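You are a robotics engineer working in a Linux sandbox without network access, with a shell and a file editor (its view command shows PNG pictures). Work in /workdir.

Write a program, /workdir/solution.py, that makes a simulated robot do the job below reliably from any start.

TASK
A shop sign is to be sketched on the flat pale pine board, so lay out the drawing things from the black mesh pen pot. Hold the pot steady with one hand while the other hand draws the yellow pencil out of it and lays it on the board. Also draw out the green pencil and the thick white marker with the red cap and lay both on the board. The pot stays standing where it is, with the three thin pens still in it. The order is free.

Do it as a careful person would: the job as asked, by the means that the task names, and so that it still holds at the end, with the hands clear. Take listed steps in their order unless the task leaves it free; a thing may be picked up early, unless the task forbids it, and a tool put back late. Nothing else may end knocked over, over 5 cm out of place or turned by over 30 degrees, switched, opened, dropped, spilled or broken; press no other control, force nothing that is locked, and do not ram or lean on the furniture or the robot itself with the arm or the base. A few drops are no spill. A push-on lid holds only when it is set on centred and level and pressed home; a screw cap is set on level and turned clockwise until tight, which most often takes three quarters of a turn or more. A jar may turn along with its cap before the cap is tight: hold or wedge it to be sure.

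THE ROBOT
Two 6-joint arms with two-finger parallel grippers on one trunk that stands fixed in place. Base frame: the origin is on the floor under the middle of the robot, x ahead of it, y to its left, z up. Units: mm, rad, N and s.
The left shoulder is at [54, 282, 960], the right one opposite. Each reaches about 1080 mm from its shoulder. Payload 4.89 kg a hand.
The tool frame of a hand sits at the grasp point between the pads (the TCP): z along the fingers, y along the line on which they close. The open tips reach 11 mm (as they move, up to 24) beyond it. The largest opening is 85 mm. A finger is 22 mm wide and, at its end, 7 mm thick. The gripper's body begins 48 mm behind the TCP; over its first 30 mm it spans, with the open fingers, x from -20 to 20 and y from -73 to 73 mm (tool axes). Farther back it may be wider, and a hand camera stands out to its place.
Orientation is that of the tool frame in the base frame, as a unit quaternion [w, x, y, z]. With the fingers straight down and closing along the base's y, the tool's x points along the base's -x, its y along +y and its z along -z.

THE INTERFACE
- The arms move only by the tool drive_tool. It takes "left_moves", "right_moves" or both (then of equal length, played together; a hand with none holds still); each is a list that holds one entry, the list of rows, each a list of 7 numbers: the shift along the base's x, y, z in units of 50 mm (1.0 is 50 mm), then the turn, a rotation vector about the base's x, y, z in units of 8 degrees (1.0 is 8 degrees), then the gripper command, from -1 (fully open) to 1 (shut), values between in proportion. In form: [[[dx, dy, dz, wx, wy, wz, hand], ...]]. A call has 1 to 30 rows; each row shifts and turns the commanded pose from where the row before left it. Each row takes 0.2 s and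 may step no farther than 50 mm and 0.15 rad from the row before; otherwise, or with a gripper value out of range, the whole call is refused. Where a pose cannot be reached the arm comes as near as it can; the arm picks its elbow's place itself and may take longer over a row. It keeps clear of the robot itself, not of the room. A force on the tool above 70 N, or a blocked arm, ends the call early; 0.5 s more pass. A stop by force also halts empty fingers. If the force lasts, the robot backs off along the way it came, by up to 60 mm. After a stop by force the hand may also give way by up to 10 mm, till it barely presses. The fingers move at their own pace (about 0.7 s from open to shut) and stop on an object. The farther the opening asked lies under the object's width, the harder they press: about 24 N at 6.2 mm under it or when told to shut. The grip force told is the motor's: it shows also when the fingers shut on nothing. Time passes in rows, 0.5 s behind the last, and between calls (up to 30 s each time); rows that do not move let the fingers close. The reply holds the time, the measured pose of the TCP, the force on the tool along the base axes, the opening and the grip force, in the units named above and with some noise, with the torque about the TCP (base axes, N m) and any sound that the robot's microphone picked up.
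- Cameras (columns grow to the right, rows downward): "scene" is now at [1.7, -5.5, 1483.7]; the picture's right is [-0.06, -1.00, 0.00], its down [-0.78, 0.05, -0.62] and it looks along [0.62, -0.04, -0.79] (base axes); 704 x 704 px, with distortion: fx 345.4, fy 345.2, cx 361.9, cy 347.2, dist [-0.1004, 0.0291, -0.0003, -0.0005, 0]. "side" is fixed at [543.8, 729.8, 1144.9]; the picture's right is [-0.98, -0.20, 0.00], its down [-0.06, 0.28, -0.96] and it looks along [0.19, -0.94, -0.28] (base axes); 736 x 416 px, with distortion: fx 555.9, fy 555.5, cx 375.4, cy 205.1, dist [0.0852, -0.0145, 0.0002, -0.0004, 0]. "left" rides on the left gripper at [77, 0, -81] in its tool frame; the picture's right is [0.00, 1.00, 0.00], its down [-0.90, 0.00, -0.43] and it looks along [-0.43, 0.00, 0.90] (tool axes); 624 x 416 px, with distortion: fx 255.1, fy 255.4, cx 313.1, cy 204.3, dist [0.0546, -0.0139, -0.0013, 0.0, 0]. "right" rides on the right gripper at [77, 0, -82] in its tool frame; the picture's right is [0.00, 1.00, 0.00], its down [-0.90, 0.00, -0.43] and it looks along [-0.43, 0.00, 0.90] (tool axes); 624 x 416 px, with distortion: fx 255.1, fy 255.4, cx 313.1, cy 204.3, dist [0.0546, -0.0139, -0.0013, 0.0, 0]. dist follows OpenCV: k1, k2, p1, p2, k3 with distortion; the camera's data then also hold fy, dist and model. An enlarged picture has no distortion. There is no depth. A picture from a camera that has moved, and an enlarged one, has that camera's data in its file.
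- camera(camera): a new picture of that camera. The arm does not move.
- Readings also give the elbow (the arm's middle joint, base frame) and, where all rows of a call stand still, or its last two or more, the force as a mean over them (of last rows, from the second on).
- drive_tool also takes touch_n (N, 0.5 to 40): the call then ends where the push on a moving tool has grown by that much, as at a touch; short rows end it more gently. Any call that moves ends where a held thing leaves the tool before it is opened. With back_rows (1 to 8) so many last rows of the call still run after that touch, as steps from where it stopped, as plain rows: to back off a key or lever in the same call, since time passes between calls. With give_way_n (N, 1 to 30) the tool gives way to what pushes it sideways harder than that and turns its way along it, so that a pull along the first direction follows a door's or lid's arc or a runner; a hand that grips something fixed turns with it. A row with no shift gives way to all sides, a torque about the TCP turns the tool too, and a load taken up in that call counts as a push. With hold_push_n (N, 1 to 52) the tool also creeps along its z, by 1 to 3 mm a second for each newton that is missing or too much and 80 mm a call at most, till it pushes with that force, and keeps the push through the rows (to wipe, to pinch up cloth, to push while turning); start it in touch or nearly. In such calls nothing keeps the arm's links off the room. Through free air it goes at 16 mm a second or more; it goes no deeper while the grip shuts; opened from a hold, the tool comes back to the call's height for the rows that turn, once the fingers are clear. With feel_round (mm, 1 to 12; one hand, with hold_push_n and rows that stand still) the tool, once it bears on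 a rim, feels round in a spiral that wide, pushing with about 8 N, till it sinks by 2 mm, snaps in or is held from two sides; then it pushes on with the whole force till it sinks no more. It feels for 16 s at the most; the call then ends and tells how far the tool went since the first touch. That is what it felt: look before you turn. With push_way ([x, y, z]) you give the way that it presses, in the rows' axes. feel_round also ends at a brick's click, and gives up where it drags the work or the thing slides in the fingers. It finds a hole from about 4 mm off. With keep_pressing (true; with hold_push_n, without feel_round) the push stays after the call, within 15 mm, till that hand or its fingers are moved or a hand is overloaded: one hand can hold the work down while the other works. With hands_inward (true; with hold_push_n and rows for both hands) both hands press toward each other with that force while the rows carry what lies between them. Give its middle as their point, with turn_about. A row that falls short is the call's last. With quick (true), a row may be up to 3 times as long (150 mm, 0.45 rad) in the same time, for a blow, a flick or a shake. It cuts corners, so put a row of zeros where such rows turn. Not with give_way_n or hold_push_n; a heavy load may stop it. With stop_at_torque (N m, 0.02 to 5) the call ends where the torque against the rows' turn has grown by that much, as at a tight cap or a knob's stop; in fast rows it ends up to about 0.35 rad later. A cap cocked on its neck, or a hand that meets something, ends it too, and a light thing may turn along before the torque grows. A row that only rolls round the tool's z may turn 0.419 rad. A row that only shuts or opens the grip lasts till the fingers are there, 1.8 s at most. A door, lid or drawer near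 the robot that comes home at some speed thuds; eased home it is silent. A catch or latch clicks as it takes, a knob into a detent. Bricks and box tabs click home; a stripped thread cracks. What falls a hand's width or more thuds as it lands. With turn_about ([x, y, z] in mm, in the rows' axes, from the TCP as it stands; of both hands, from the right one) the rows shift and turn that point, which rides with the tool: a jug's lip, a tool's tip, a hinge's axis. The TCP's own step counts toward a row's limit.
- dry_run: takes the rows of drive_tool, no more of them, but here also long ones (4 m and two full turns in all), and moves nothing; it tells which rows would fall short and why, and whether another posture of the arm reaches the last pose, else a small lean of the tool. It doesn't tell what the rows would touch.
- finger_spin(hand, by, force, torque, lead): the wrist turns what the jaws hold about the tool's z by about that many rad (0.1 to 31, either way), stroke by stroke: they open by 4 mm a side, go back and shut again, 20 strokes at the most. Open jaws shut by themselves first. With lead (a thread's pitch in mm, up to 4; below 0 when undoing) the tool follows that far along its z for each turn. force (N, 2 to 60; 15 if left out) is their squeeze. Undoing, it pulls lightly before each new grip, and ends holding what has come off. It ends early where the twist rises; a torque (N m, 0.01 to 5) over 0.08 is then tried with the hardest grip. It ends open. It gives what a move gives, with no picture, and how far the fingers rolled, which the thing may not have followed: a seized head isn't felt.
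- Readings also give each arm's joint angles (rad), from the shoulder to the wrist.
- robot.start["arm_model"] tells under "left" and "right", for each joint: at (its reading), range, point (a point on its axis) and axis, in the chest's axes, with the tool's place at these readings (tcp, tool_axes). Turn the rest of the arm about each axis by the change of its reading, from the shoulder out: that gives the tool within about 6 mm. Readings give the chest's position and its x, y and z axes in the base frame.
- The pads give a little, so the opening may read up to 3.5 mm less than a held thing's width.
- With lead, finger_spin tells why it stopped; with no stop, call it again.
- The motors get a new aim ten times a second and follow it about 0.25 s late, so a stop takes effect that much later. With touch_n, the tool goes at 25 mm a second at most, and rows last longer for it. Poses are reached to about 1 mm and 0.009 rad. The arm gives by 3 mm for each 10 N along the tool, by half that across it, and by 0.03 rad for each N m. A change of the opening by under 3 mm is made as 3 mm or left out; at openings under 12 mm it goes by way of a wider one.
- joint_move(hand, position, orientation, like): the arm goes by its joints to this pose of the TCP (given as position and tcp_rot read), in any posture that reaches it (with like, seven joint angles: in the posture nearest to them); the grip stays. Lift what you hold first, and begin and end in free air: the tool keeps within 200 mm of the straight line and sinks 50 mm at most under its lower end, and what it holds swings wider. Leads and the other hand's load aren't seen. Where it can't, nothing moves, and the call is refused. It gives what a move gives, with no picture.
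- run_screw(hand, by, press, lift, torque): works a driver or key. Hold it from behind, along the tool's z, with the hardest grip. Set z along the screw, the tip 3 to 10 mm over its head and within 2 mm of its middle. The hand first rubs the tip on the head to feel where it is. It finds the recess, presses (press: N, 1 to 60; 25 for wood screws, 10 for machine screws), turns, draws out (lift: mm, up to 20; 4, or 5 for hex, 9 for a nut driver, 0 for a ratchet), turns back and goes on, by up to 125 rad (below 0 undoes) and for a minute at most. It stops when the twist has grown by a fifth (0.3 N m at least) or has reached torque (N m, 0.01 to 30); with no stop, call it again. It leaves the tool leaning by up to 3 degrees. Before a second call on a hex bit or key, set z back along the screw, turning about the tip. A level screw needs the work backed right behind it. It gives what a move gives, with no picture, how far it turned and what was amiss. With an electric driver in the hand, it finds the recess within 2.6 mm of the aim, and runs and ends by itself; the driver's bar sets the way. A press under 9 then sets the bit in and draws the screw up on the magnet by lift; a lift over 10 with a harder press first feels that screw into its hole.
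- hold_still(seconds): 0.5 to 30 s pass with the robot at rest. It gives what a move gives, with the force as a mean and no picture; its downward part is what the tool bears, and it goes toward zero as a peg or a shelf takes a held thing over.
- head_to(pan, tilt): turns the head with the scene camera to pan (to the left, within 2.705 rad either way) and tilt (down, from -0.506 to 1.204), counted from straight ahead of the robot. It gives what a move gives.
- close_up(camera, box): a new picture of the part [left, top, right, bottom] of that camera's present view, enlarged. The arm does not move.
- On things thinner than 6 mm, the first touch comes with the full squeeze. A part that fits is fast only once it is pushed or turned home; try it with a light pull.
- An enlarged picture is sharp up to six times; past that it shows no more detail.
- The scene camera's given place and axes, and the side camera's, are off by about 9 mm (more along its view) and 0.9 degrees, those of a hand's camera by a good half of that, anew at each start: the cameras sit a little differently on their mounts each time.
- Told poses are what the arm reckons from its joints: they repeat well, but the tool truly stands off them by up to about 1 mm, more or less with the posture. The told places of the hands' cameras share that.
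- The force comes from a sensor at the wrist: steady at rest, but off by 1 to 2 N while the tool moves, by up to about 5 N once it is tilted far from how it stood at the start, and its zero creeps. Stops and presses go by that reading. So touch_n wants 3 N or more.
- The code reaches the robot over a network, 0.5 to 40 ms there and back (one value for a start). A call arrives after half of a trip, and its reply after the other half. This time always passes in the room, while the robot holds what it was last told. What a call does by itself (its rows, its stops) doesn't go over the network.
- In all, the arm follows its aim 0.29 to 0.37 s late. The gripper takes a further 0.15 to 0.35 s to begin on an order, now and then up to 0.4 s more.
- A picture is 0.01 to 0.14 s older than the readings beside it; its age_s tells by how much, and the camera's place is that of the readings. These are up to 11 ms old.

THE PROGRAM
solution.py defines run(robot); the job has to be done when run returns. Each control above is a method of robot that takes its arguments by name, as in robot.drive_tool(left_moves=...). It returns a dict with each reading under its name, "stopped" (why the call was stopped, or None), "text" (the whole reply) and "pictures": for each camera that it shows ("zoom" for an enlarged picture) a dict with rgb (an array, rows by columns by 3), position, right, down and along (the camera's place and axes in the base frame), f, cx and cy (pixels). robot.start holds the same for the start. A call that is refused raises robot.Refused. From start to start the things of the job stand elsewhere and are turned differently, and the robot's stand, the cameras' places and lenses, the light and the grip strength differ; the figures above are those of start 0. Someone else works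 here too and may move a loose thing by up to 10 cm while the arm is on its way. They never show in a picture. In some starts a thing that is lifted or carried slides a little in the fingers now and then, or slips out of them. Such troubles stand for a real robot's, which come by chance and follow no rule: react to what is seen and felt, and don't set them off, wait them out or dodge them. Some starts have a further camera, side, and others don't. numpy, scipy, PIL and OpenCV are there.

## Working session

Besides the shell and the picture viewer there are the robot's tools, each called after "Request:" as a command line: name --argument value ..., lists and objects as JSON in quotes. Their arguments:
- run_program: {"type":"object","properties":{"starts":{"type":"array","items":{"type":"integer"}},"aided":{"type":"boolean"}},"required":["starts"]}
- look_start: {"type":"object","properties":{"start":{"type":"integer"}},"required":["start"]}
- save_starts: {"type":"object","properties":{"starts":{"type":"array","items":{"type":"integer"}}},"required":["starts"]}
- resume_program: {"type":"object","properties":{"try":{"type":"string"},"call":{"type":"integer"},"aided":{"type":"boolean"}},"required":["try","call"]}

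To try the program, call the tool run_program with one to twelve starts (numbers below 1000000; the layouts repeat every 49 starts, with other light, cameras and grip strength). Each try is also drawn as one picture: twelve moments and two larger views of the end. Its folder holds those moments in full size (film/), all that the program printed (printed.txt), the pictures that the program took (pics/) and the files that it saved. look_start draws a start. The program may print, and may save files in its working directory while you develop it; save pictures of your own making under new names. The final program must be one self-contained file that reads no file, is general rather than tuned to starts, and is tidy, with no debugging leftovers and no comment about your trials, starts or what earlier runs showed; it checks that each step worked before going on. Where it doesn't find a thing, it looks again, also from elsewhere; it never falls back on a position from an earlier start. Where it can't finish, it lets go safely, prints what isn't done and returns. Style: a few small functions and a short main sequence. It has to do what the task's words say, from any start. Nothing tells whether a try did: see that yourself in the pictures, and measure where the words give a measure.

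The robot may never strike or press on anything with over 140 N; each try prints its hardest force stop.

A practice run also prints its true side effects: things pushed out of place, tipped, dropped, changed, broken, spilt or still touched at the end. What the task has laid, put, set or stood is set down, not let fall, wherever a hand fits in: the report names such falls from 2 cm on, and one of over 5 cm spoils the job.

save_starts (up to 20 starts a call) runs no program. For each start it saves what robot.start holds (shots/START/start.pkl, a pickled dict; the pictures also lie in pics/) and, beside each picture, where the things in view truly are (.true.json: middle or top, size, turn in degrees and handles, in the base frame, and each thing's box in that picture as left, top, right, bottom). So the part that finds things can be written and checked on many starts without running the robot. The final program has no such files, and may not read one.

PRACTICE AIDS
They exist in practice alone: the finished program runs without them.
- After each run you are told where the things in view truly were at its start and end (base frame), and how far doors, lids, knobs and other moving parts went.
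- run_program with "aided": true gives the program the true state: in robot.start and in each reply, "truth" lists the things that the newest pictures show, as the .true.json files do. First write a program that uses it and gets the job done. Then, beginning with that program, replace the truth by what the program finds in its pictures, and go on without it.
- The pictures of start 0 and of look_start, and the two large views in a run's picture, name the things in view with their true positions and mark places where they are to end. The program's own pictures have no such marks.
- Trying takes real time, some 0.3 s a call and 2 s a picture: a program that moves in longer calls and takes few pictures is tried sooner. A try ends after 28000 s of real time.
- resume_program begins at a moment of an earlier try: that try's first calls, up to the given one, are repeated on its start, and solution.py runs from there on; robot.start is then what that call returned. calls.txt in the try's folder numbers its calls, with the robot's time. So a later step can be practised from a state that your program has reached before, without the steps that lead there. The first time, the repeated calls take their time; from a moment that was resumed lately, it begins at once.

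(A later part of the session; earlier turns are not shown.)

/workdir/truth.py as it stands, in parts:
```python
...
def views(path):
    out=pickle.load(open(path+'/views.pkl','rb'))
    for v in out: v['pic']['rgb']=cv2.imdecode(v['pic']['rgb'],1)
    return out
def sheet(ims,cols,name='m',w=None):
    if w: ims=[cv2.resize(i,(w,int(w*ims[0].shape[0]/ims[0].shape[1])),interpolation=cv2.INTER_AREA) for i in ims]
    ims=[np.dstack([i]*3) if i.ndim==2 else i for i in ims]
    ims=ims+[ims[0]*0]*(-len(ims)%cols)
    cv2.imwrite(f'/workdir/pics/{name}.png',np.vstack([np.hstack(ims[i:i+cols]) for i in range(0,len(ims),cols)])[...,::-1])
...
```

```bash
cd /workdir && cat truth.py t_plan.py && ls runs
```

```text
import json,glob,pickle,numpy as np
def truth(s):
    th={}
    for f in glob.glob(f'/workdir/shots/{s}/pics/*.true.json'):
        for t in json.load(open(f))['things']:
            th[(t['name'],tuple(t['centre']))]=t
    th=list(th.values())
    g=lambda n,tilt=None:([t for t in th if t['name']==n and (tilt is None or t['tilt']==tilt)]+[None])[0]
    return dict(pot=g('pen pot'),board=g('pine board'),yellow=g('pencil',96),green=g('pencil',83),marker=g('marker pen'),easel=g('table easel'),card=g('earring card'))
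def start(s): return pickle.load(open(f'/workdir/shots/{s}/start.pkl','rb'))
import cv2
def views(path):
    out=pickle.load(open(path+'/views.pkl','rb'))
    for v in out: v['pic']['rgb']=cv2.imdecode(v['pic']['rgb'],1)
    return out
def sheet(ims,cols,name='m',w=None):
    if w: ims=[cv2.resize(i,(w,int(w*ims[0].shape[0]/ims[0].shape[1])),interpolation=cv2.INTER_AREA) for i in ims]
    ims=[np.dstack([i]*3) if i.ndim==2 else i for i in ims]
    ims=ims+[ims[0]*0]*(-len(ims)%cols)
    cv2.imwrite(f'/workdir/pics/{name}.png',np.vstack([np.hstack(ims[i:i+cols]) for i in range(0,len(ims),cols)])[...,::-1])
def true_sticks(s):
    t=truth(s%49);p=np.array(t['pot']['centre']);p[2]=735;a=t['pot']['yaw'];out={}
    for n,(r,d,lean,L) in {'yellow pencil':(32.1,60.3,6.3,172),'green pencil':(32,-119.1,6.7,172),'marker':(16.7,172.8,0,135),'red pen':(28.5,-57.7,6.8,142),'blue pen':(28.1,-1.6,7,142),'black pen':(28.1,118.3,6.8,142)}.items():
        e=np.array([np.cos(np.radians(a+d)),np.sin(np.radians(a+d)),0]);w=np.sin(np.radians(lean))*e+[0,0,np.cos(np.radians(lean))]
        c=p+r*e+[0,0,3+L/2*w[2]];out[n]=np.array([c-L/2*w,c+L/2*w])
    return p,out
BACK={s:928 for s in range(49)};BACK.update({s:978 for s in (5,6,10,12,14,16,18,25,27,28,29,30,31,43)});BACK[9]=1078
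from master import *
from truth import *
import time,sys
np.set_printoptions(suppress=True,precision=2,linewidth=200)
def room_of(s):
    P,S=true_sticks(s);t=truth(s);B=np.r_[t['board']['centre'][:2],np.radians(t['board']['yaw']+90)]
    r=Room(BACK[s],P,B,np.array([BACK[s]-120,min(B[1]-300,-420)]),things=S)
    r.arms={h:arm_balls(h,parked(h),85) for h in MIRROR};return r
def ang(R):
    z=R[:,2];return f'{np.degrees(np.arctan2(z[1],z[0])):.0f}/{np.degrees(np.arcsin(-z[2])):.0f}'
if __name__=='__main__':
  for s in map(int,sys.argv[1:]):
    r=room_of(s).without('green pencil').without('marker');t=time.time();n='yellow pencil'
    g,pl=plan_lean(r,n);print(s,ang(g.pose.R),g.worth,pl[-1]-r.pot,time.time()-t,[ang(carried(g.pose,r.things[n],p).R) for p in pl],[line_distance(np.linspace(*pl[-1],30),e).min().round() for e in r.without(n).things.values()])
    r.things[n]=pl[-1];h,g=plan_hold(r,n);print(ang(h.R),ang(g.pose.R),g.worth,joints_for('right',g.pose),time.time()-t)
004_start0
005_start0
006_start0
007_start1
007_start10
007_start13
007_start18
007_start2
007_start4
007_start42
007_start5
008_start0
009_start1
009_start2
009_start3
009_start4
009_start5
009_start6
010_start1
011_start1
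011_start10
011_start11
011_start2
011_start4
011_start5
011_start6
011_start7
011_start8
011_start9
```

Request:
run_program --starts '[11,32,42,43,45,48]' --aided true

```text
start 11: the program ran to its end; ended at 388 s after 180 calls; force stops 0; side effects: none; picture: runs/012_start11/film.png
truly, at the start (base frame, mm): pen pot middle [671.0, 313.0, 784.0], turned -176.0 degrees; pencil middle [657.0, 284.0, 824.0], turned 65.0 degrees; pine board middle [815.0, -160.0, 745.0], turned 174.0 degrees; pencil middle [685.0, 342.0, 824.0], turned -114.0 degrees; marker pen middle [688.0, 312.0, 806.0], turned -69.0 degrees; pen middle [654.0, 336.0, 810.0], turned -56.0 degrees; pen middle [643.0, 312.0, 810.0], turned 6.0 degrees; pen middle [686.0, 289.0, 810.0], turned 120.0 degrees; earring card middle [906.0, 540.0, 1306.0], turned -90.0 degrees; earring card middle [906.0, 420.0, 1306.0], turned -90.0 degrees
truly, at the end (base frame, mm): pen pot middle [671.0, 312.0, 784.0], turned -176.0 degrees; pencil middle [872.0, -165.0, 759.0], turned -89.0 degrees; pine board middle [815.0, -160.0, 745.0], turned 174.0 degrees; pencil middle [762.0, -156.0, 759.0], turned -96.0 degrees; marker pen middle [816.0, -160.0, 763.0], turned -88.0 degrees; pen middle [654.0, 335.0, 809.0], turned -57.0 degrees; pen middle [643.0, 311.0, 809.0], turned 9.0 degrees; table easel middle [808.0, -520.0, 938.0], turned -138.0 degrees; pen middle [686.0, 288.0, 810.0], turned 120.0 degrees
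Looking again: the thing slipped out of the right hand
Done: both pencils and the marker lie on the board.

start 32: the program ran to its end; ended at 383 s after 168 calls; force stops 0; side effects: none; picture: runs/012_start32/film.png
truly, at the start (base frame, mm): pen pot middle [838.0, 410.0, 784.0], turned -136.0 degrees; pencil middle [846.0, 379.0, 824.0], turned 105.0 degrees; pine board middle [718.0, -97.0, 745.0], turned -6.0 degrees; pencil middle [830.0, 440.0, 824.0], turned -74.0 degrees; marker pen middle [852.0, 420.0, 806.0], turned -29.0 degrees; pen middle [810.0, 416.0, 810.0], turned -16.0 degrees; pen middle [817.0, 391.0, 810.0], turned 46.0 degrees; pen middle [865.0, 401.0, 810.0], turned 160.0 degrees
truly, at the end (base frame, mm): pen pot middle [839.0, 410.0, 784.0], turned -135.0 degrees; pencil middle [661.0, -92.0, 759.0], turned -97.0 degrees; pine board middle [718.0, -97.0, 745.0], turned -6.0 degrees; pencil middle [772.0, -101.0, 759.0], turned -97.0 degrees; marker pen middle [715.0, -95.0, 765.0], turned -97.0 degrees; table easel middle [808.0, -470.0, 938.0], turned -138.0 degrees; dust cloth middle [418.0, -759.0, 756.0], its own corners [[579.0, -820.0, 736.0], [400.0, -809.0, 736.0], [250.0, -709.0, 736.0], [471.0, -701.0, 738.0]], 20% lying open; pen middle [812.0, 417.0, 810.0], turned -23.0 degrees; pen middle [821.0, 389.0, 810.0], turned 69.0 degrees
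Done: both pencils and the marker lie on the board.

start 42: the program ran to its end; ended at 592 s after 244 calls; force stops 0; side effects: pot of pens pen3 was pushed out of place; picture: runs/012_start42/film.png
truly, at the start (base frame, mm): pen pot middle [864.0, 360.0, 784.0], turned 1.0 degrees; pencil middle [880.0, 388.0, 824.0], turned -118.0 degrees; pine board middle [798.0, -91.0, 745.0], turned -26.0 degrees; pencil middle [849.0, 332.0, 824.0], turned 63.0 degrees; marker pen middle [848.0, 362.0, 806.0], turned 107.0 degrees; pen middle [851.0, 384.0, 810.0], turned -63.0 degrees; pen middle [880.0, 336.0, 810.0], turned 121.0 degrees; pen middle [892.0, 359.0, 810.0], turned -177.0 degrees; earring card middle [906.0, 470.0, 1306.0], turned -90.0 degrees; earring card middle [906.0, 590.0, 1306.0], turned -90.0 degrees
truly, at the end (base frame, mm): pen pot middle [857.0, 356.0, 784.0], turned -6.0 degrees; pencil middle [853.0, -123.0, 759.0], turned 57.0 degrees; pine board middle [798.0, -91.0, 745.0], turned -26.0 degrees; pencil middle [747.0, -71.0, 759.0], turned 63.0 degrees; marker pen middle [807.0, -101.0, 764.0], turned 54.0 degrees; table easel middle [808.0, -470.0, 938.0], turned -138.0 degrees; dust cloth middle [418.0, -759.0, 756.0], its own corners [[579.0, -820.0, 736.0], [400.0, -809.0, 736.0], [250.0, -709.0, 736.0], [471.0, -701.0, 738.0]], 20% lying open
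Looking again: the fingers did not close on the yellow pencil alone
Done: both pencils and the marker lie on the board.

start 43: the program ran to its end; ended at 350 s after 172 calls; force stops 0; side effects: none; picture: runs/012_start43/film.png
truly, at the start (base frame, mm): pen pot middle [930.0, 172.0, 784.0], turned 175.0 degrees; pencil middle [912.0, 145.0, 824.0], turned 56.0 degrees; pine board middle [796.0, -94.0, 745.0], turned -6.0 degrees; pencil middle [948.0, 198.0, 824.0], turned -123.0 degrees; marker pen middle [946.0, 168.0, 806.0], turned -78.0 degrees; pen middle [917.0, 197.0, 810.0], turned -65.0 degrees; pen middle [902.0, 175.0, 810.0], turned -3.0 degrees; earring card middle [956.0, 420.0, 1306.0], turned -90.0 degrees; earring card middle [956.0, 540.0, 1306.0], turned -90.0 degrees
truly, at the end (base frame, mm): pen pot middle [930.0, 171.0, 784.0], turned 175.0 degrees; pencil middle [852.0, -98.0, 759.0], turned -88.0 degrees; pine board middle [796.0, -94.0, 745.0], turned -6.0 degrees; pencil middle [741.0, -86.0, 759.0], turned -96.0 degrees; marker pen middle [946.0, 168.0, 806.0], turned -78.0 degrees; table easel middle [858.0, -520.0, 938.0], turned -138.0 degrees
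Looking again: nothing that is left to do is in reach
Looking again: nothing that is left to do is in reach
Looking again: nothing that is left to do is in reach
Looking again: nothing that is left to do is in reach
Looking again: nothing that is left to do is in reach
Not done: the marker is not laid on the board

start 45: the program ran to its end; ended at 350 s after 165 calls; force stops 0; side effects: none; picture: runs/012_start45/film.png
truly, at the start (base frame, mm): pen pot middle [870.0, 315.0, 784.0], turned -179.0 degrees; pencil middle [855.0, 286.0, 824.0], turned 62.0 degrees; pine board middle [732.0, -80.0, 745.0], turned 79.0 degrees; pencil middle [885.0, 343.0, 824.0], turned -117.0 degrees; marker pen middle [887.0, 313.0, 806.0], turned -72.0 degrees; pen middle [842.0, 315.0, 810.0], turned 3.0 degrees; pen middle [854.0, 339.0, 810.0], turned -59.0 degrees; earring card middle [906.0, 420.0, 1306.0], turned -90.0 degrees
truly, at the end (base frame, mm): pen pot middle [870.0, 313.0, 784.0], turned -178.0 degrees; pencil middle [716.0, -136.0, 759.0], turned -13.0 degrees; pine board middle [732.0, -80.0, 745.0], turned 79.0 degrees; pencil middle [740.0, -25.0, 759.0], turned -11.0 degrees; marker pen middle [728.0, -81.0, 764.0], turned -13.0 degrees; table easel middle [808.0, -520.0, 938.0], turned -138.0 degrees
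Looking again: the thing slipped out of the left hand
Done: both pencils and the marker lie on the board.

start 48: the program ran to its end; ended at 360 s after 168 calls; force stops 0; side effects: none; picture: runs/012_start48/film.png
truly, at the start (base frame, mm): pen pot middle [887.0, 77.0, 784.0], turned 144.0 degrees; pencil middle [858.0, 63.0, 824.0], turned 25.0 degrees; pine board middle [741.0, -168.0, 745.0], turned -10.0 degrees; pencil middle [916.0, 90.0, 824.0], turned -154.0 degrees; marker pen middle [899.0, 65.0, 806.0], turned -110.0 degrees; pen middle [865.0, 94.0, 810.0], turned -34.0 degrees; pen middle [889.0, 105.0, 810.0], turned -96.0 degrees
truly, at the end (base frame, mm): pen pot middle [887.0, 77.0, 784.0], turned 144.0 degrees; pencil middle [859.0, 63.0, 824.0], turned 26.0 degrees; pine board middle [741.0, -168.0, 745.0], turned -10.0 degrees; pencil middle [689.0, -158.0, 759.0], turned -100.0 degrees; marker pen middle [900.0, 65.0, 806.0], turned -109.0 degrees; table easel middle [808.0, -570.0, 938.0], turned -138.0 degrees
Looking again: the right hand did not get where it was sent
Looking again: the right hand did not get where it was sent
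Looking again: the right hand did not get where it was sent
Looking again: the right hand did not get where it was sent
Looking again: the right hand did not get where it was sent
Not done: the green pencil is not laid on the board; the yellow pencil is not laid on the board; the marker is not laid on the board
```

```bash
cd /workdir && for s in 42 48 ; do echo == $s; cat runs/012_start$s/log.txt; done
```

```text
== 42
[7] head 953.0 [887.0, 336.0, 735.0] 0.62 [823.04, -114.92, 1.1] 0.99
[36] survey [-0.76, 1.79, 1.82, -0.0] [0.81, 4.62, 3.45, -0.01] [865.17, 361.07, 735.0] 0.44 [798.45, -93.59, 1.11] 0.85 5
[36]    green pencil 0.47 [[855.0, 345.0, 738.0], [843.0, 323.0, 908.0]]
[36]    yellow pencil 0.25 [[877.0, 376.0, 738.0], [886.0, 400.0, 908.0]]
[36]    marker 0.59 [[846.0, 365.0, 738.0], [849.0, 363.0, 873.0]]
[36]    red pen 0.36 [[875.0, 347.0, 738.0], [884.0, 327.0, 878.0]]
[36]    blue pen 0.41 [[891.0, 362.0, 738.0], [898.0, 362.0, 880.0]]
[36]    black pen 0.38 [[850.0, 379.0, 738.0], [837.0, 379.0, 879.0]]
[36] plan green pencil right [836.18, 316.96, 885.49] [0.6, 0.65, -0.47] 12.58 [0.61, -0.72, -0.33]
[58] holdpot 0.7 -1.75
[64] hold gap 78.8 19.8 [0.9, -1.4, 1.7]
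[70] aim green pencil right 0.34 0.57 0.51 True
[76] gap 7.2 33.1 [0.1, -0.4, 1.0]
[90] board 0.7 7.2
[94] down -0.28 [-0.7, -0.5, 0.3] 7.2
[115] head 953.0 [887.0, 336.0, 735.0] 0.62 [823.03, -114.65, 1.1] 0.99
[143] survey [-1.24, 1.71, 1.98, -0.0] [1.02, 4.69, 3.31, -0.01] [865.05, 360.39, 735.0] 0.44 [798.76, -93.05, 1.1] 0.85 5
[143]    green pencil 0.0 [[865.0, 370.0, 738.0], [886.0, 400.0, 906.0]]
[143]    yellow pencil 0.25 [[875.0, 375.0, 738.0], [886.0, 401.0, 908.0]]
[143]    marker 0.59 [[847.0, 365.0, 738.0], [848.0, 364.0, 873.0]]
[143]    red pen 0.35 [[873.0, 346.0, 738.0], [884.0, 327.0, 878.0]]
[143]    blue pen 0.45 [[890.0, 363.0, 738.0], [900.0, 365.0, 880.0]]
[143]    black pen 0.39 [[867.0, 391.0, 738.0], [845.0, 383.0, 878.0]]
[143]    lying green pencil 0.58 [[788.0, 5.0, 759.0], [710.0, -148.0, 759.0]]
[143] plan marker left [842.86, 353.61, 860.63] [0.35, 0.68, -0.64] 5.31 None
[151] aim marker left 0.36 0.15 0.67 False
[157] gap 16.7 33.0 [0.1, 2.6, -1.2]
[170] board 0.65 16.7
[174] down 0.4 [-0.1, 1.9, -0.3] 16.7
[188] head 953.0 [887.0, 336.0, 735.0] 0.67 [823.05, -114.65, 1.1] 0.99
[216] survey [-1.23, 1.67, 1.8, 0.0] [0.97, 4.64, 3.25, -0.01] [865.44, 360.56, 735.0] 0.43 [799.31, -93.47, 1.11] 0.86 5
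[216]    green pencil 0.0 [[867.0, 376.0, 738.0], [886.0, 400.0, 907.0]]
[216]    yellow pencil 0.43 [[875.0, 376.0, 738.0], [886.0, 400.0, 908.0]]
[216]    marker 0.01 [[849.0, 383.0, 738.0], [879.0, 326.0, 857.0]]
[216]    red pen 0.37 [[874.0, 347.0, 738.0], [884.0, 327.0, 878.0]]
[216]    blue pen 0.49 [[887.0, 363.0, 738.0], [900.0, 365.0, 879.0]]
[216]    black pen 0.49 [[862.0, 388.0, 738.0], [846.0, 384.0, 879.0]]
[216]    lying green pencil 0.57 [[788.0, 5.0, 759.0], [710.0, -148.0, 759.0]]
[216]    lying marker 0.53 [[849.0, -47.0, 764.0], [772.0, -157.0, 764.0]]
[216] lean [0.47, -0.74, -0.47] [[851.08, 346.65, 738.0], [835.6, 331.64, 908.64]]
[250] aim yellow pencil left 0.59 -0.66 0.63 False
[255] gap 7.6 32.5 [0.2, -1.3, 2.0]
[274] head 953.0 [891.0, 340.0, 735.0] 0.68 [822.94, -114.77, 1.1] 0.99
[303] survey [-0.65, 1.91, 1.49, -0.0] [0.96, 4.64, 3.3, -0.01] [865.28, 360.5, 735.0] 0.36 [798.3, -93.43, 1.11] 0.85 5
[303]    green pencil 0.0 [[855.0, 343.0, 738.0], [834.0, 330.0, 908.0]]
[303]    yellow pencil 0.53 [[850.0, 349.0, 738.0], [834.0, 330.0, 908.0]]
[303]    marker 0.01 [[846.0, 381.0, 738.0], [880.0, 327.0, 857.0]]
[303]    red pen 0.39 [[873.0, 347.0, 738.0], [884.0, 328.0, 878.0]]
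[303]    blue pen 0.3 [[884.0, 362.0, 738.0], [901.0, 365.0, 879.0]]
[303]    black pen 0.36 [[863.0, 385.0, 738.0], [845.0, 385.0, 879.0]]
[303]    lying green pencil 0.59 [[788.0, 5.0, 759.0], [710.0, -148.0, 759.0]]
[303]    lying marker 0.49 [[849.0, -47.0, 764.0], [771.0, -157.0, 764.0]]
[303] plan yellow pencil right [828.75, 324.64, 877.68] [0.6, 0.65, -0.47] 13.2 [0.61, -0.72, -0.33]
[324] holdpot 0.69 -1.25
[330] hold gap 78.8 19.7 [0.5, -0.7, 1.7]
[337] aim yellow pencil right 0.19 0.0 0.53 True
[343] gap 0.0 25.7 [0.4, -0.1, 0.6]
[343] FAILED the fingers did not close on the yellow pencil alone
[366] head 953.0 [891.0, 340.0, 735.0] 0.68 [823.21, -114.68, 1.1] 0.99
[395] survey [-1.03, 1.85, 1.93, 0.0] [0.85, 4.66, 3.47, -0.01] [865.72, 360.16, 735.0] 0.39 [798.33, -93.22, 1.1] 0.86 5
[395]    green pencil 0.0 [[839.0, 378.0, 738.0], [904.0, 309.0, 881.0]]
[395]    yellow pencil 0.36 [[837.0, 376.0, 738.0], [904.0, 309.0, 882.0]]
[395]    marker 0.03 [[894.0, 361.0, 738.0], [829.0, 344.0, 855.0]]
[395]    red pen 0.36 [[870.0, 329.0, 738.0], [883.0, 402.0, 859.0]]
[395]    blue pen 0.4 [[897.0, 368.0, 738.0], [832.0, 392.0, 862.0]]
[395]    black pen 0.31 [[868.0, 384.0, 738.0], [856.0, 349.0, 875.0]]
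[395]    lying green pencil 0.58 [[788.0, 5.0, 759.0], [710.0, -148.0, 759.0]]
[395]    lying marker 0.52 [[849.0, -47.0, 764.0], [771.0, -157.0, 764.0]]
[395] lean [0.59, 0.49, -0.64] [[865.72, 360.16, 738.0], [811.18, 353.87, 901.0]]
[428] aim yellow pencil left 0.46 -1.86 0.46 False
[434] gap 7.6 33.4 [0.1, 2.5, 1.2]
[444] TRUTH MOVED pen pot [864.0, 360.0, 784.0, 1.0] [857.0, 356.0, 784.0, -6.0] lean_over yellow pencil
[458] head 953.0 [883.0, 336.0, 735.0] 0.72 [823.03, -114.66, 1.1] 0.99
[487] survey [-1.18, 1.79, 2.03, -0.0] [0.82, 4.62, 3.52, -0.01] [857.94, 356.79, 735.0] 0.42 [798.81, -93.34, 1.11] 0.85 5
[487]    green pencil 0.0 [[876.0, 371.0, 738.0], [796.0, 343.0, 888.0]]
[487]    yellow pencil 0.15 [[879.0, 357.0, 738.0], [796.0, 343.0, 888.0]]
[487]    marker 0.02 [[886.0, 356.0, 738.0], [822.0, 339.0, 855.0]]
[487]    red pen 0.36 [[857.0, 325.0, 738.0], [884.0, 396.0, 858.0]]
[487]    blue pen 0.34 [[886.0, 371.0, 738.0], [824.0, 387.0, 865.0]]
[487]    black pen 0.35 [[886.0, 372.0, 738.0], [811.0, 356.0, 858.0]]
[487]    lying green pencil 0.58 [[788.0, 5.0, 759.0], [710.0, -148.0, 759.0]]
[487]    lying marker 0.51 [[850.0, -47.0, 764.0], [772.0, -157.0, 764.0]]
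[487] plan yellow pencil right [801.99, 333.18, 876.88] [0.28, 0.78, -0.56] 8.18 [0.61, -0.72, -0.33]
[505] holdpot 0.73 -0.75
[512] hold gap 77.1 18.9 [0.2, -1.8, 1.5]
[518] aim yellow pencil right 0.13 0.0 0.57 True
[524] gap 7.6 33.2 [-1.0, -0.6, 1.9]
[536] board 0.64 7.2
[541] down -0.01 [0.0, -0.2, 0.9] 7.2
[563] head 953.0 [883.0, 336.0, 735.0] 0.71 [822.99, -114.46, 1.1] 0.99
[592] survey [-1.21, 1.79, 1.92, -0.0] [0.83, 4.57, 3.45, -0.01] [858.26, 356.65, 735.0] 0.48 [798.62, -93.24, 1.11] 0.85 5
[592]    green pencil 0.0 [[854.0, 359.0, 738.0], [809.0, 378.0, 903.0]]
[592]    yellow pencil 0.0 [[854.0, 359.0, 738.0], [809.0, 378.0, 903.0]]
[592]    marker 0.04 [[858.0, 383.0, 738.0], [822.0, 342.0, 862.0]]
[592]    red pen 0.28 [[860.0, 325.0, 738.0], [881.0, 398.0, 858.0]]
[592]    blue pen 0.46 [[888.0, 368.0, 738.0], [821.0, 382.0, 862.0]]
[592]    black pen 0.33 [[879.0, 381.0, 738.0], [817.0, 334.0, 857.0]]
[592]    lying green pencil 0.59 [[788.0, 5.0, 759.0], [710.0, -148.0, 759.0]]
[592]    lying yellow pencil 0.55 [[901.0, -50.0, 759.0], [808.0, -195.0, 759.0]]
[592]    lying marker 0.5 [[849.0, -47.0, 764.0], [772.0, -157.0, 764.0]]
== 48
[6] head 955.0 [909.0, 76.0, 735.0] 0.59 [765.98, -177.49, 1.39] 0.95
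[34] survey [-4.37, 2.49, 3.35, -0.01] [-3.89, -3.86, 8.94, -0.0] [887.01, 76.03, 735.0] 0.38 [742.98, -169.81, 1.39] 0.81 5
[34]    green pencil 0.31 [[904.0, 84.0, 738.0], [925.0, 95.0, 908.0]]
[34]    yellow pencil 0.41 [[869.0, 69.0, 738.0], [847.0, 59.0, 908.0]]
[34]    marker 0.49 [[898.0, 67.0, 738.0], [898.0, 65.0, 873.0]]
[34]    red pen 0.35 [[885.0, 100.0, 738.0], [894.0, 108.0, 879.0]]
[34]    blue pen 0.39 [[870.0, 91.0, 738.0], [857.0, 97.0, 879.0]]
[34]    black pen 0.5 [[888.0, 60.0, 738.0], [882.0, 42.0, 879.0]]
[34] plan green pencil right [909.8, 94.85, 895.01] [0.83, -0.07, -0.56] 9.26 [0.58, -0.69, -0.44]
[54] holdpot 0.7 0.25
[61] hold gap 77.3 19.9 [-0.2, 2.5, -1.1]
[66] aim green pencil right 0.27 0.6 0.04 True
[72] gap 7.8 32.5 [-4.8, 1.5, 0.5]
[82] board 0.7 7.8
[86] down 0.64 [0.0, -0.3, 0.2] 7.8
[107] head 955.0 [913.0, 76.0, 735.0] 0.6 [766.0, -177.07, 1.39] 0.94
[134] survey [-4.54, 2.36, 3.27, -0.01] [-4.01, -3.89, 8.73, -0.0] [887.55, 75.95, 735.0] 0.38 [801.37, -179.01, 1.39] 0.73 5
[134]    green pencil 0.0 [[867.0, 81.0, 738.0], [848.0, 58.0, 907.0]]
[134]    yellow pencil 0.39 [[869.0, 70.0, 738.0], [847.0, 59.0, 908.0]]
[134]    marker 0.48 [[897.0, 69.0, 738.0], [899.0, 64.0, 873.0]]
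[134]    red pen 0.35 [[886.0, 100.0, 738.0], [894.0, 108.0, 880.0]]
[134]    blue pen 0.37 [[872.0, 91.0, 738.0], [855.0, 95.0, 879.0]]
[134]    black pen 0.47 [[888.0, 61.0, 738.0], [883.0, 42.0, 879.0]]
[134]    lying green pencil 0.58 [[677.0, -233.0, 739.0], [707.0, -64.0, 739.0]]
[134] plan green pencil right [681.13, -146.64, 763.04] [0.4, -0.07, -0.91] -3.96 None
[141] aim green pencil right 0.69 -7.26 - False
[144] STOP right stopped in row 8 (right hand): the force on the tool changed by as much as was asked; the 
[144] short [-6.96, 1.5, 17.4] clock: 144.2
left_position: [449.4, 460.1, 1049.3]
left_tcp_rot: [-0.001, 0.002, 1.0, 0.002]
left_contact_force: [0.0, -0.3, -0.6]
left_torque: [0.05, 0.0, 0.03]
left_finger_gap: 85.1
left_grip_force:
[144] FAILED the right hand did not get where it was sent
[156] head 955.0 [913.0, 76.0, 735.0] 0.59 [765.95, -177.23, 1.39] 0.94
[183] survey [-4.61, 2.34, 3.29, -0.01] [-4.02, -3.86, 8.74, -0.0] [887.52, 75.97, 735.0] 0.37 [801.33, -179.64, 1.39] 0.74 5
[183]    green pencil 0.0 [[867.0, 81.0, 738.0], [848.0, 58.0, 907.0]]
[183]    yellow pencil 0.39 [[869.0, 70.0, 738.0], [847.0, 59.0, 908.0]]
[183]    marker 0.48 [[897.0, 68.0, 738.0], [898.0, 64.0, 873.0]]
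[183]    red pen 0.35 [[886.0, 100.0, 738.0], [894.0, 108.0, 880.0]]
[183]    blue pen 0.37 [[873.0, 91.0, 738.0], [855.0, 95.0, 879.0]]
[183]    black pen 0.47 [[887.0, 63.0, 738.0], [883.0, 41.0, 878.0]]
[183]    lying green pencil 0.57 [[676.0, -233.0, 739.0], [707.0, -64.0, 739.0]]
[183] plan green pencil right [681.16, -146.77, 763.04] [0.4, -0.07, -0.91] -3.93 None
[191] aim green pencil right 0.46 6.69 - False
[194] STOP right stopped in row 7 (right hand): the force on the tool changed by as much as was asked; the 
[194] short [-7.08, 1.65, 17.74] clock: 194.1
left_position: [449.8, 460.0, 1049.3]
left_tcp_rot: [-0.003, -0.001, 1.0, 0.0]
left_contact_force: [0.3, -0.4, 0.1]
left_torque: [0.06, 0.04, 0.01]
left_finger_gap: 85.1
left_grip_force: 
[194] FAILED the right hand did not get where it was sent
[207] head 955.0 [913.0, 76.0, 735.0] 0.6 [766.66, -176.73, 1.39] 0.94
[234] survey [-4.65, 2.41, 3.14, -0.01] [-3.93, -3.8, 8.71, -0.0] [887.52, 75.87, 735.0] 0.39 [801.71, -179.13, 1.39] 0.73 5
[234]    green pencil 0.0 [[868.0, 81.0, 738.0], [848.0, 58.0, 907.0]]
[234]    yellow pencil 0.4 [[869.0, 70.0, 738.0], [847.0, 59.0, 908.0]]
[234]    marker 0.48 [[897.0, 68.0, 738.0], [898.0, 64.0, 873.0]]
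[234]    red pen 0.35 [[886.0, 99.0, 738.0], [894.0, 108.0, 879.0]]
[234]    blue pen 0.37 [[873.0, 90.0, 738.0], [855.0, 95.0, 879.0]]
[234]    black pen 0.45 [[888.0, 61.0, 738.0], [882.0, 42.0, 879.0]]
[234]    lying green pencil 0.58 [[677.0, -233.0, 739.0], [707.0, -64.0, 739.0]]
[234] plan green pencil right [683.37, -134.32, 764.33] [0.29, -0.47, -0.83] -5.55 None
[242] aim green pencil right 0.59 -6.75 - False
[245] STOP right stopped in row 7 (right hand): the force on the tool changed by as much as was asked; the 
[245] short [-7.14, 9.81, 18.52] clock: 244.6
left_position: [449.7, 459.3, 1049.3]
left_tcp_rot: [0.001, 0.001, 1.0, -0.001]
left_contact_force: [-0.1, -0.2, 0.4]
left_torque: [0.04, 0.01, 0.01]
left_finger_gap: 85.1
left_grip_force
[245] FAILED the right hand did not get where it was sent
[256] head 955.0 [913.0, 76.0, 735.0] 0.59 [766.69, -176.71, 1.39] 0.94
[286] survey [-4.41, 2.44, 3.17, -0.01] [-3.93, -3.78, 8.77, -0.0] [887.5, 75.84, 735.0] 0.39 [801.49, -179.47, 1.39] 0.74 5
[286]    green pencil 0.0 [[868.0, 81.0, 738.0], [848.0, 58.0, 907.0]]
[286]    yellow pencil 0.4 [[869.0, 70.0, 738.0], [847.0, 59.0, 908.0]]
[286]    marker 0.48 [[897.0, 68.0, 738.0], [898.0, 64.0, 873.0]]
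[286]    red pen 0.35 [[886.0, 99.0, 738.0], [894.0, 108.0, 879.0]]
[286]    blue pen 0.37 [[873.0, 90.0, 738.0], [855.0, 95.0, 879.0]]
[286]    black pen 0.46 [[888.0, 61.0, 738.0], [883.0, 41.0, 878.0]]
[286]    lying green pencil 0.56 [[676.0, -233.0, 739.0], [707.0, -64.0, 739.0]]
[286] plan green pencil right [683.03, -134.22, 764.33] [0.29, -0.47, -0.83] -5.34 None
[294] aim green pencil right 0.24 7.29 - False
[297] STOP right stopped in row 7 (right hand): the force on the tool changed by as much as was asked; the 
[297] short [-6.58, 10.02, 18.4] clock: 296.8
left_position: [450.2, 459.3, 1050.0]
left_tcp_rot: [0.001, -0.002, 1.0, -0.002]
left_contact_force: [0.4, 0.1, -0.5]
left_torque: [0.01, 0.06, 0.02]
left_finger_gap: 85.1
left_grip_force
[297] FAILED the right hand did not get where it was sent
[309] head 955.0 [913.0, 76.0, 735.0] 0.6 [766.69, -176.6, 1.39] 0.94
[338] survey [-4.4, 2.43, 3.18, -0.01] [-4.05, -3.72, 8.89, -0.0] [887.37, 76.04, 735.0] 0.36 [801.66, -179.33, 1.39] 0.75 5
[338]    green pencil 0.0 [[874.0, 61.0, 738.0], [847.0, 59.0, 908.0]]
[338]    yellow pencil 0.4 [[869.0, 69.0, 738.0], [847.0, 59.0, 908.0]]
[338]    marker 0.48 [[897.0, 68.0, 738.0], [898.0, 64.0, 873.0]]
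[338]    red pen 0.34 [[885.0, 100.0, 738.0], [894.0, 108.0, 879.0]]
[338]    blue pen 0.38 [[872.0, 89.0, 738.0], [855.0, 95.0, 879.0]]
[338]    black pen 0.5 [[888.0, 60.0, 738.0], [882.0, 42.0, 879.0]]
[338]    lying green pencil 0.55 [[677.0, -233.0, 739.0], [708.0, -64.0, 739.0]]
[338] plan green pencil right [678.79, -158.81, 764.33] [0.44, 0.33, -0.83] -5.46 None
[346] aim green pencil right 0.82 6.67 - False
[349] STOP right stopped in row 7 (right hand): the force on the tool changed by as much as was asked; the 
[349] short [-9.58, -7.68, 18.56] clock: 349.0
left_position: [449.8, 459.4, 1049.3]
left_tcp_rot: [0.003, 0.0, 1.0, -0.002]
left_contact_force: [-0.5, 0.0, -0.3]
left_torque: [0.01, -0.07, 0.03]
left_finger_gap: 85.1
left_grip_force:
[349] FAILED the right hand did not get where it was sent
```

View /workdir/runs/012_start42/film.png

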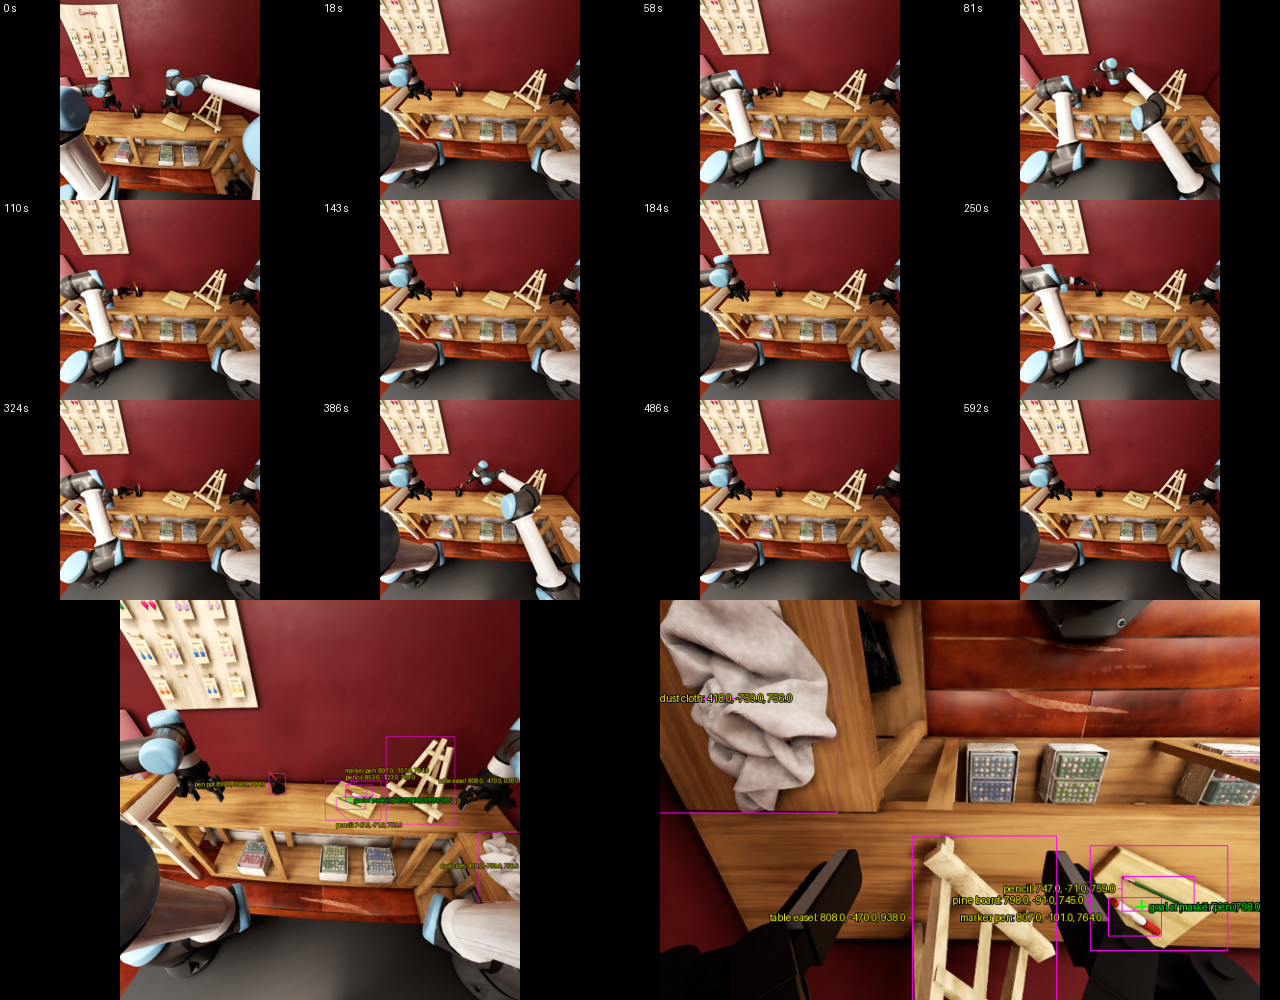

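```bash
cd /workdir && cat > t_v.py <<'E'
import sys
from truth import *
V=views('runs/'+sys.argv[1])
if len(sys.argv)==2:
    for i,v in enumerate(V): print(i,round(v['clock']),v['tag'],v['pic'].get('hand'),end=' | ')
else:
    idx=list(map(int,sys.argv[2].split(',')))
    ims=[cv2.resize(V[i]['pic']['rgb'],(624,416)) for i in idx]
    sheet(ims,int(sys.argv[3]) if len(sys.argv)>3 else 2)
    for i in idx:
        print(i,V[i]['clock'],V[i]['tag'],[(t['name'],t['centre'],t.get('yaw'),t.get('tilt')) for t in V[i]['truth'] or [] if t['name'] in('pen','pencil','marker pen','pen pot')])
E
python3 t_v.py 012_start42
```

```text
0 7 wide_views None | 1 10 take_views left | 2 13 take_views left | 3 15 take_views left | 4 25 take_views right | 5 27 take_views right | 6 30 take_views right | 7 58 hold_pot left | 8 70 aim green pencil right | 9 76 take green pencil right | 10 90 carry green pencil right | 11 94 lay green pencil right | 12 115 wide_views None | 13 118 take_views left | 14 121 take_views left | 15 124 take_views left | 16 133 take_views right | 17 135 take_views right | 18 138 take_views right | 19 151 aim marker left | 20 157 take marker left | 21 170 carry marker left | 22 174 lay marker left | 23 188 wide_views None | 24 191 take_views left | 25 194 take_views left | 26 196 take_views left | 27 206 take_views right | 28 208 take_views right | 29 211 take_views right | 30 250 aim yellow pencil left | 31 255 take yellow pencil left | 32 264 lean_over yellow pencil left | 33 274 wide_views None | 34 278 take_views left | 35 280 take_views left | 36 283 take_views left | 37 292 take_views right | 38 295 take_views right | 39 298 take_views right | 40 324 hold_pot left | 41 337 aim yellow pencil right | 42 343 take yellow pencil right | 43 366 wide_views None | 44 369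 take_views left | 45 372 take_views left | 46 374 take_views left | 47 384 take_views right | 48 386 take_views right | 49 389 take_views right | 50 428 aim yellow pencil left | 51 434 take yellow pencil left | 52 444 lean_over yellow pencil left | 53 458 wide_views None | 54 461 take_views left | 55 464 take_views left | 56 466 take_views left | 57 476 take_views right | 58 478 take_views right | 59 481 take_views right | 60 505 hold_pot left | 61 518 aim yellow pencil right | 62 524 take yellow pencil right | 63 536 carry yellow pencil right | 64 541 lay yellow pencil right | 65 563 wide_views None | 66 567 take_views left | 67 569 take_views left | 68 572 take_views left | 69 581 take_views right | 70 584 take_views right | 71 587 take_views right | 
```

```bash
cd /workdir && python3 t_v.py 012_start42 30,31,32,35,38,40,41,42,45,48,51,52 3
```

```text
30 249.6 aim yellow pencil [('pen pot', [864.0, 360.0, 784.0], 0.0, 0), ('pencil', [880.0, 388.0, 824.0], -119.0, 97), ('pencil', [747.0, -71.0, 759.0], 63.0, 162), ('marker pen', [807.0, -101.0, 764.0], 54.0, 0), ('pen', [851.0, 384.0, 810.0], -64.0, 91), ('pen', [893.0, 360.0, 810.0], -168.0, 97), ('pen', [880.0, 336.0, 809.0], 120.0, 83)]
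31 255.4 take yellow pencil [('pen pot', [864.0, 360.0, 784.0], 0.0, 0), ('pencil', [880.0, 388.0, 824.0], -119.0, 97), ('pencil', [747.0, -71.0, 759.0], 63.0, 162), ('marker pen', [807.0, -101.0, 764.0], 54.0, 0), ('pen', [851.0, 384.0, 810.0], -64.0, 91), ('pen', [893.0, 360.0, 810.0], -168.0, 97), ('pen', [880.0, 336.0, 809.0], 122.0, 83)]
32 263.7 lean_over yellow pencil [('pen pot', [864.0, 360.0, 784.0], 0.0, 0), ('pencil', [843.0, 339.0, 824.0], 52.0, 85), ('pencil', [747.0, -71.0, 759.0], 63.0, 162), ('marker pen', [807.0, -101.0, 764.0], 54.0, 0), ('pen', [851.0, 384.0, 810.0], -64.0, 91), ('pen', [880.0, 336.0, 809.0], 122.0, 83), ('pen', [893.0, 360.0, 810.0], -168.0, 97)]
35 280.5 take_views [('pen pot', [864.0, 360.0, 784.0], 0.0, 0), ('pencil', [842.0, 338.0, 824.0], 52.0, 85), ('pencil', [747.0, -71.0, 759.0], 63.0, 162), ('marker pen', [807.0, -101.0, 764.0], 54.0, 0), ('pen', [851.0, 384.0, 810.0], -64.0, 91), ('pen', [880.0, 336.0, 809.0], 122.0, 83), ('pen', [893.0, 360.0, 810.0], -168.0, 97)]
38 294.8 take_views [('pen pot', [864.0, 360.0, 784.0], 0.0, 0), ('pencil', [842.0, 338.0, 824.0], 52.0, 85), ('pencil', [747.0, -71.0, 759.0], 63.0, 162), ('marker pen', [807.0, -101.0, 764.0], 54.0, 0), ('pen', [880.0, 336.0, 809.0], 122.0, 83), ('pen', [893.0, 360.0, 810.0], -168.0, 97), ('pen', [851.0, 384.0, 810.0], -64.0, 91)]
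40 323.6 hold_pot [('pen pot', [864.0, 360.0, 784.0], 0.0, 0), ('pencil', [842.0, 338.0, 824.0], 52.0, 85), ('pencil', [747.0, -71.0, 759.0], 63.0, 162), ('marker pen', [807.0, -101.0, 764.0], 54.0, 0), ('pen', [851.0, 384.0, 810.0], -64.0, 91), ('pen', [893.0, 360.0, 810.0], -168.0, 97), ('pen', [880.0, 336.0, 809.0], 122.0, 83)]
41 336.6 aim yellow pencil [('pen pot', [865.0, 360.0, 784.0], 1.0, 0), ('pencil', [869.0, 342.0, 811.0], 136.0, 82), ('pencil', [747.0, -71.0, 759.0], 63.0, 162), ('marker pen', [807.0, -101.0, 764.0], 54.0, 0), ('pen', [865.0, 371.0, 799.0], -33.0, 57), ('pen', [857.0, 357.0, 798.0], 73.0, 61), ('pen', [876.0, 362.0, 798.0], -102.0, 118)]
42 343.0 take yellow pencil [('pen pot', [865.0, 360.0, 784.0], 1.0, 0), ('pencil', [869.0, 342.0, 811.0], 136.0, 82), ('pencil', [747.0, -71.0, 759.0], 63.0, 162), ('marker pen', [807.0, -101.0, 764.0], 54.0, 0), ('pen', [865.0, 371.0, 799.0], -33.0, 57), ('pen', [857.0, 357.0, 798.0], 73.0, 61), ('pen', [876.0, 362.0, 798.0], -102.0, 118)]
45 371.9 take_views [('pen pot', [865.0, 360.0, 784.0], 0.0, 0), ('pencil', [869.0, 342.0, 811.0], 136.0, 82), ('pencil', [747.0, -71.0, 759.0], 63.0, 162), ('marker pen', [807.0, -101.0, 764.0], 54.0, 0), ('pen', [857.0, 357.0, 798.0], 73.0, 61), ('pen', [865.0, 370.0, 799.0], -33.0, 57), ('pen', [876.0, 362.0, 798.0], -102.0, 118)]
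48 386.3 take_views [('pen pot', [865.0, 360.0, 784.0], 0.0, 0), ('pencil', [869.0, 342.0, 811.0], 136.0, 82), ('pencil', [747.0, -71.0, 759.0], 63.0, 162), ('marker pen', [807.0, -101.0, 764.0], 54.0, 0), ('pen', [857.0, 357.0, 798.0], 73.0, 61), ('pen', [876.0, 362.0, 798.0], -102.0, 118), ('pen', [865.0, 370.0, 799.0], -33.0, 57)]
51 434.2 take yellow pencil [('pen pot', [865.0, 359.0, 784.0], 1.0, 0), ('pencil', [869.0, 341.0, 811.0], 137.0, 83), ('pencil', [747.0, -71.0, 759.0], 63.0, 162), ('marker pen', [807.0, -101.0, 764.0], 54.0, 0), ('pen', [857.0, 356.0, 798.0], 73.0, 61), ('pen', [876.0, 362.0, 798.0], -102.0, 118), ('pen', [865.0, 370.0, 798.0], -33.0, 57)]
52 444.2 lean_over yellow pencil [('pen pot', [857.0, 356.0, 784.0], -6.0, 0), ('pencil', [836.0, 356.0, 822.0], 6.0, 79), ('pencil', [747.0, -71.0, 759.0], 63.0, 162), ('marker pen', [807.0, -101.0, 764.0], 54.0, 0), ('pen', [839.0, 371.0, 803.0], 40.0, 80), ('pen', [858.0, 366.0, 798.0], -38.0, 56), ('pen', [869.0, 357.0, 798.0], -109.0, 118)]
```

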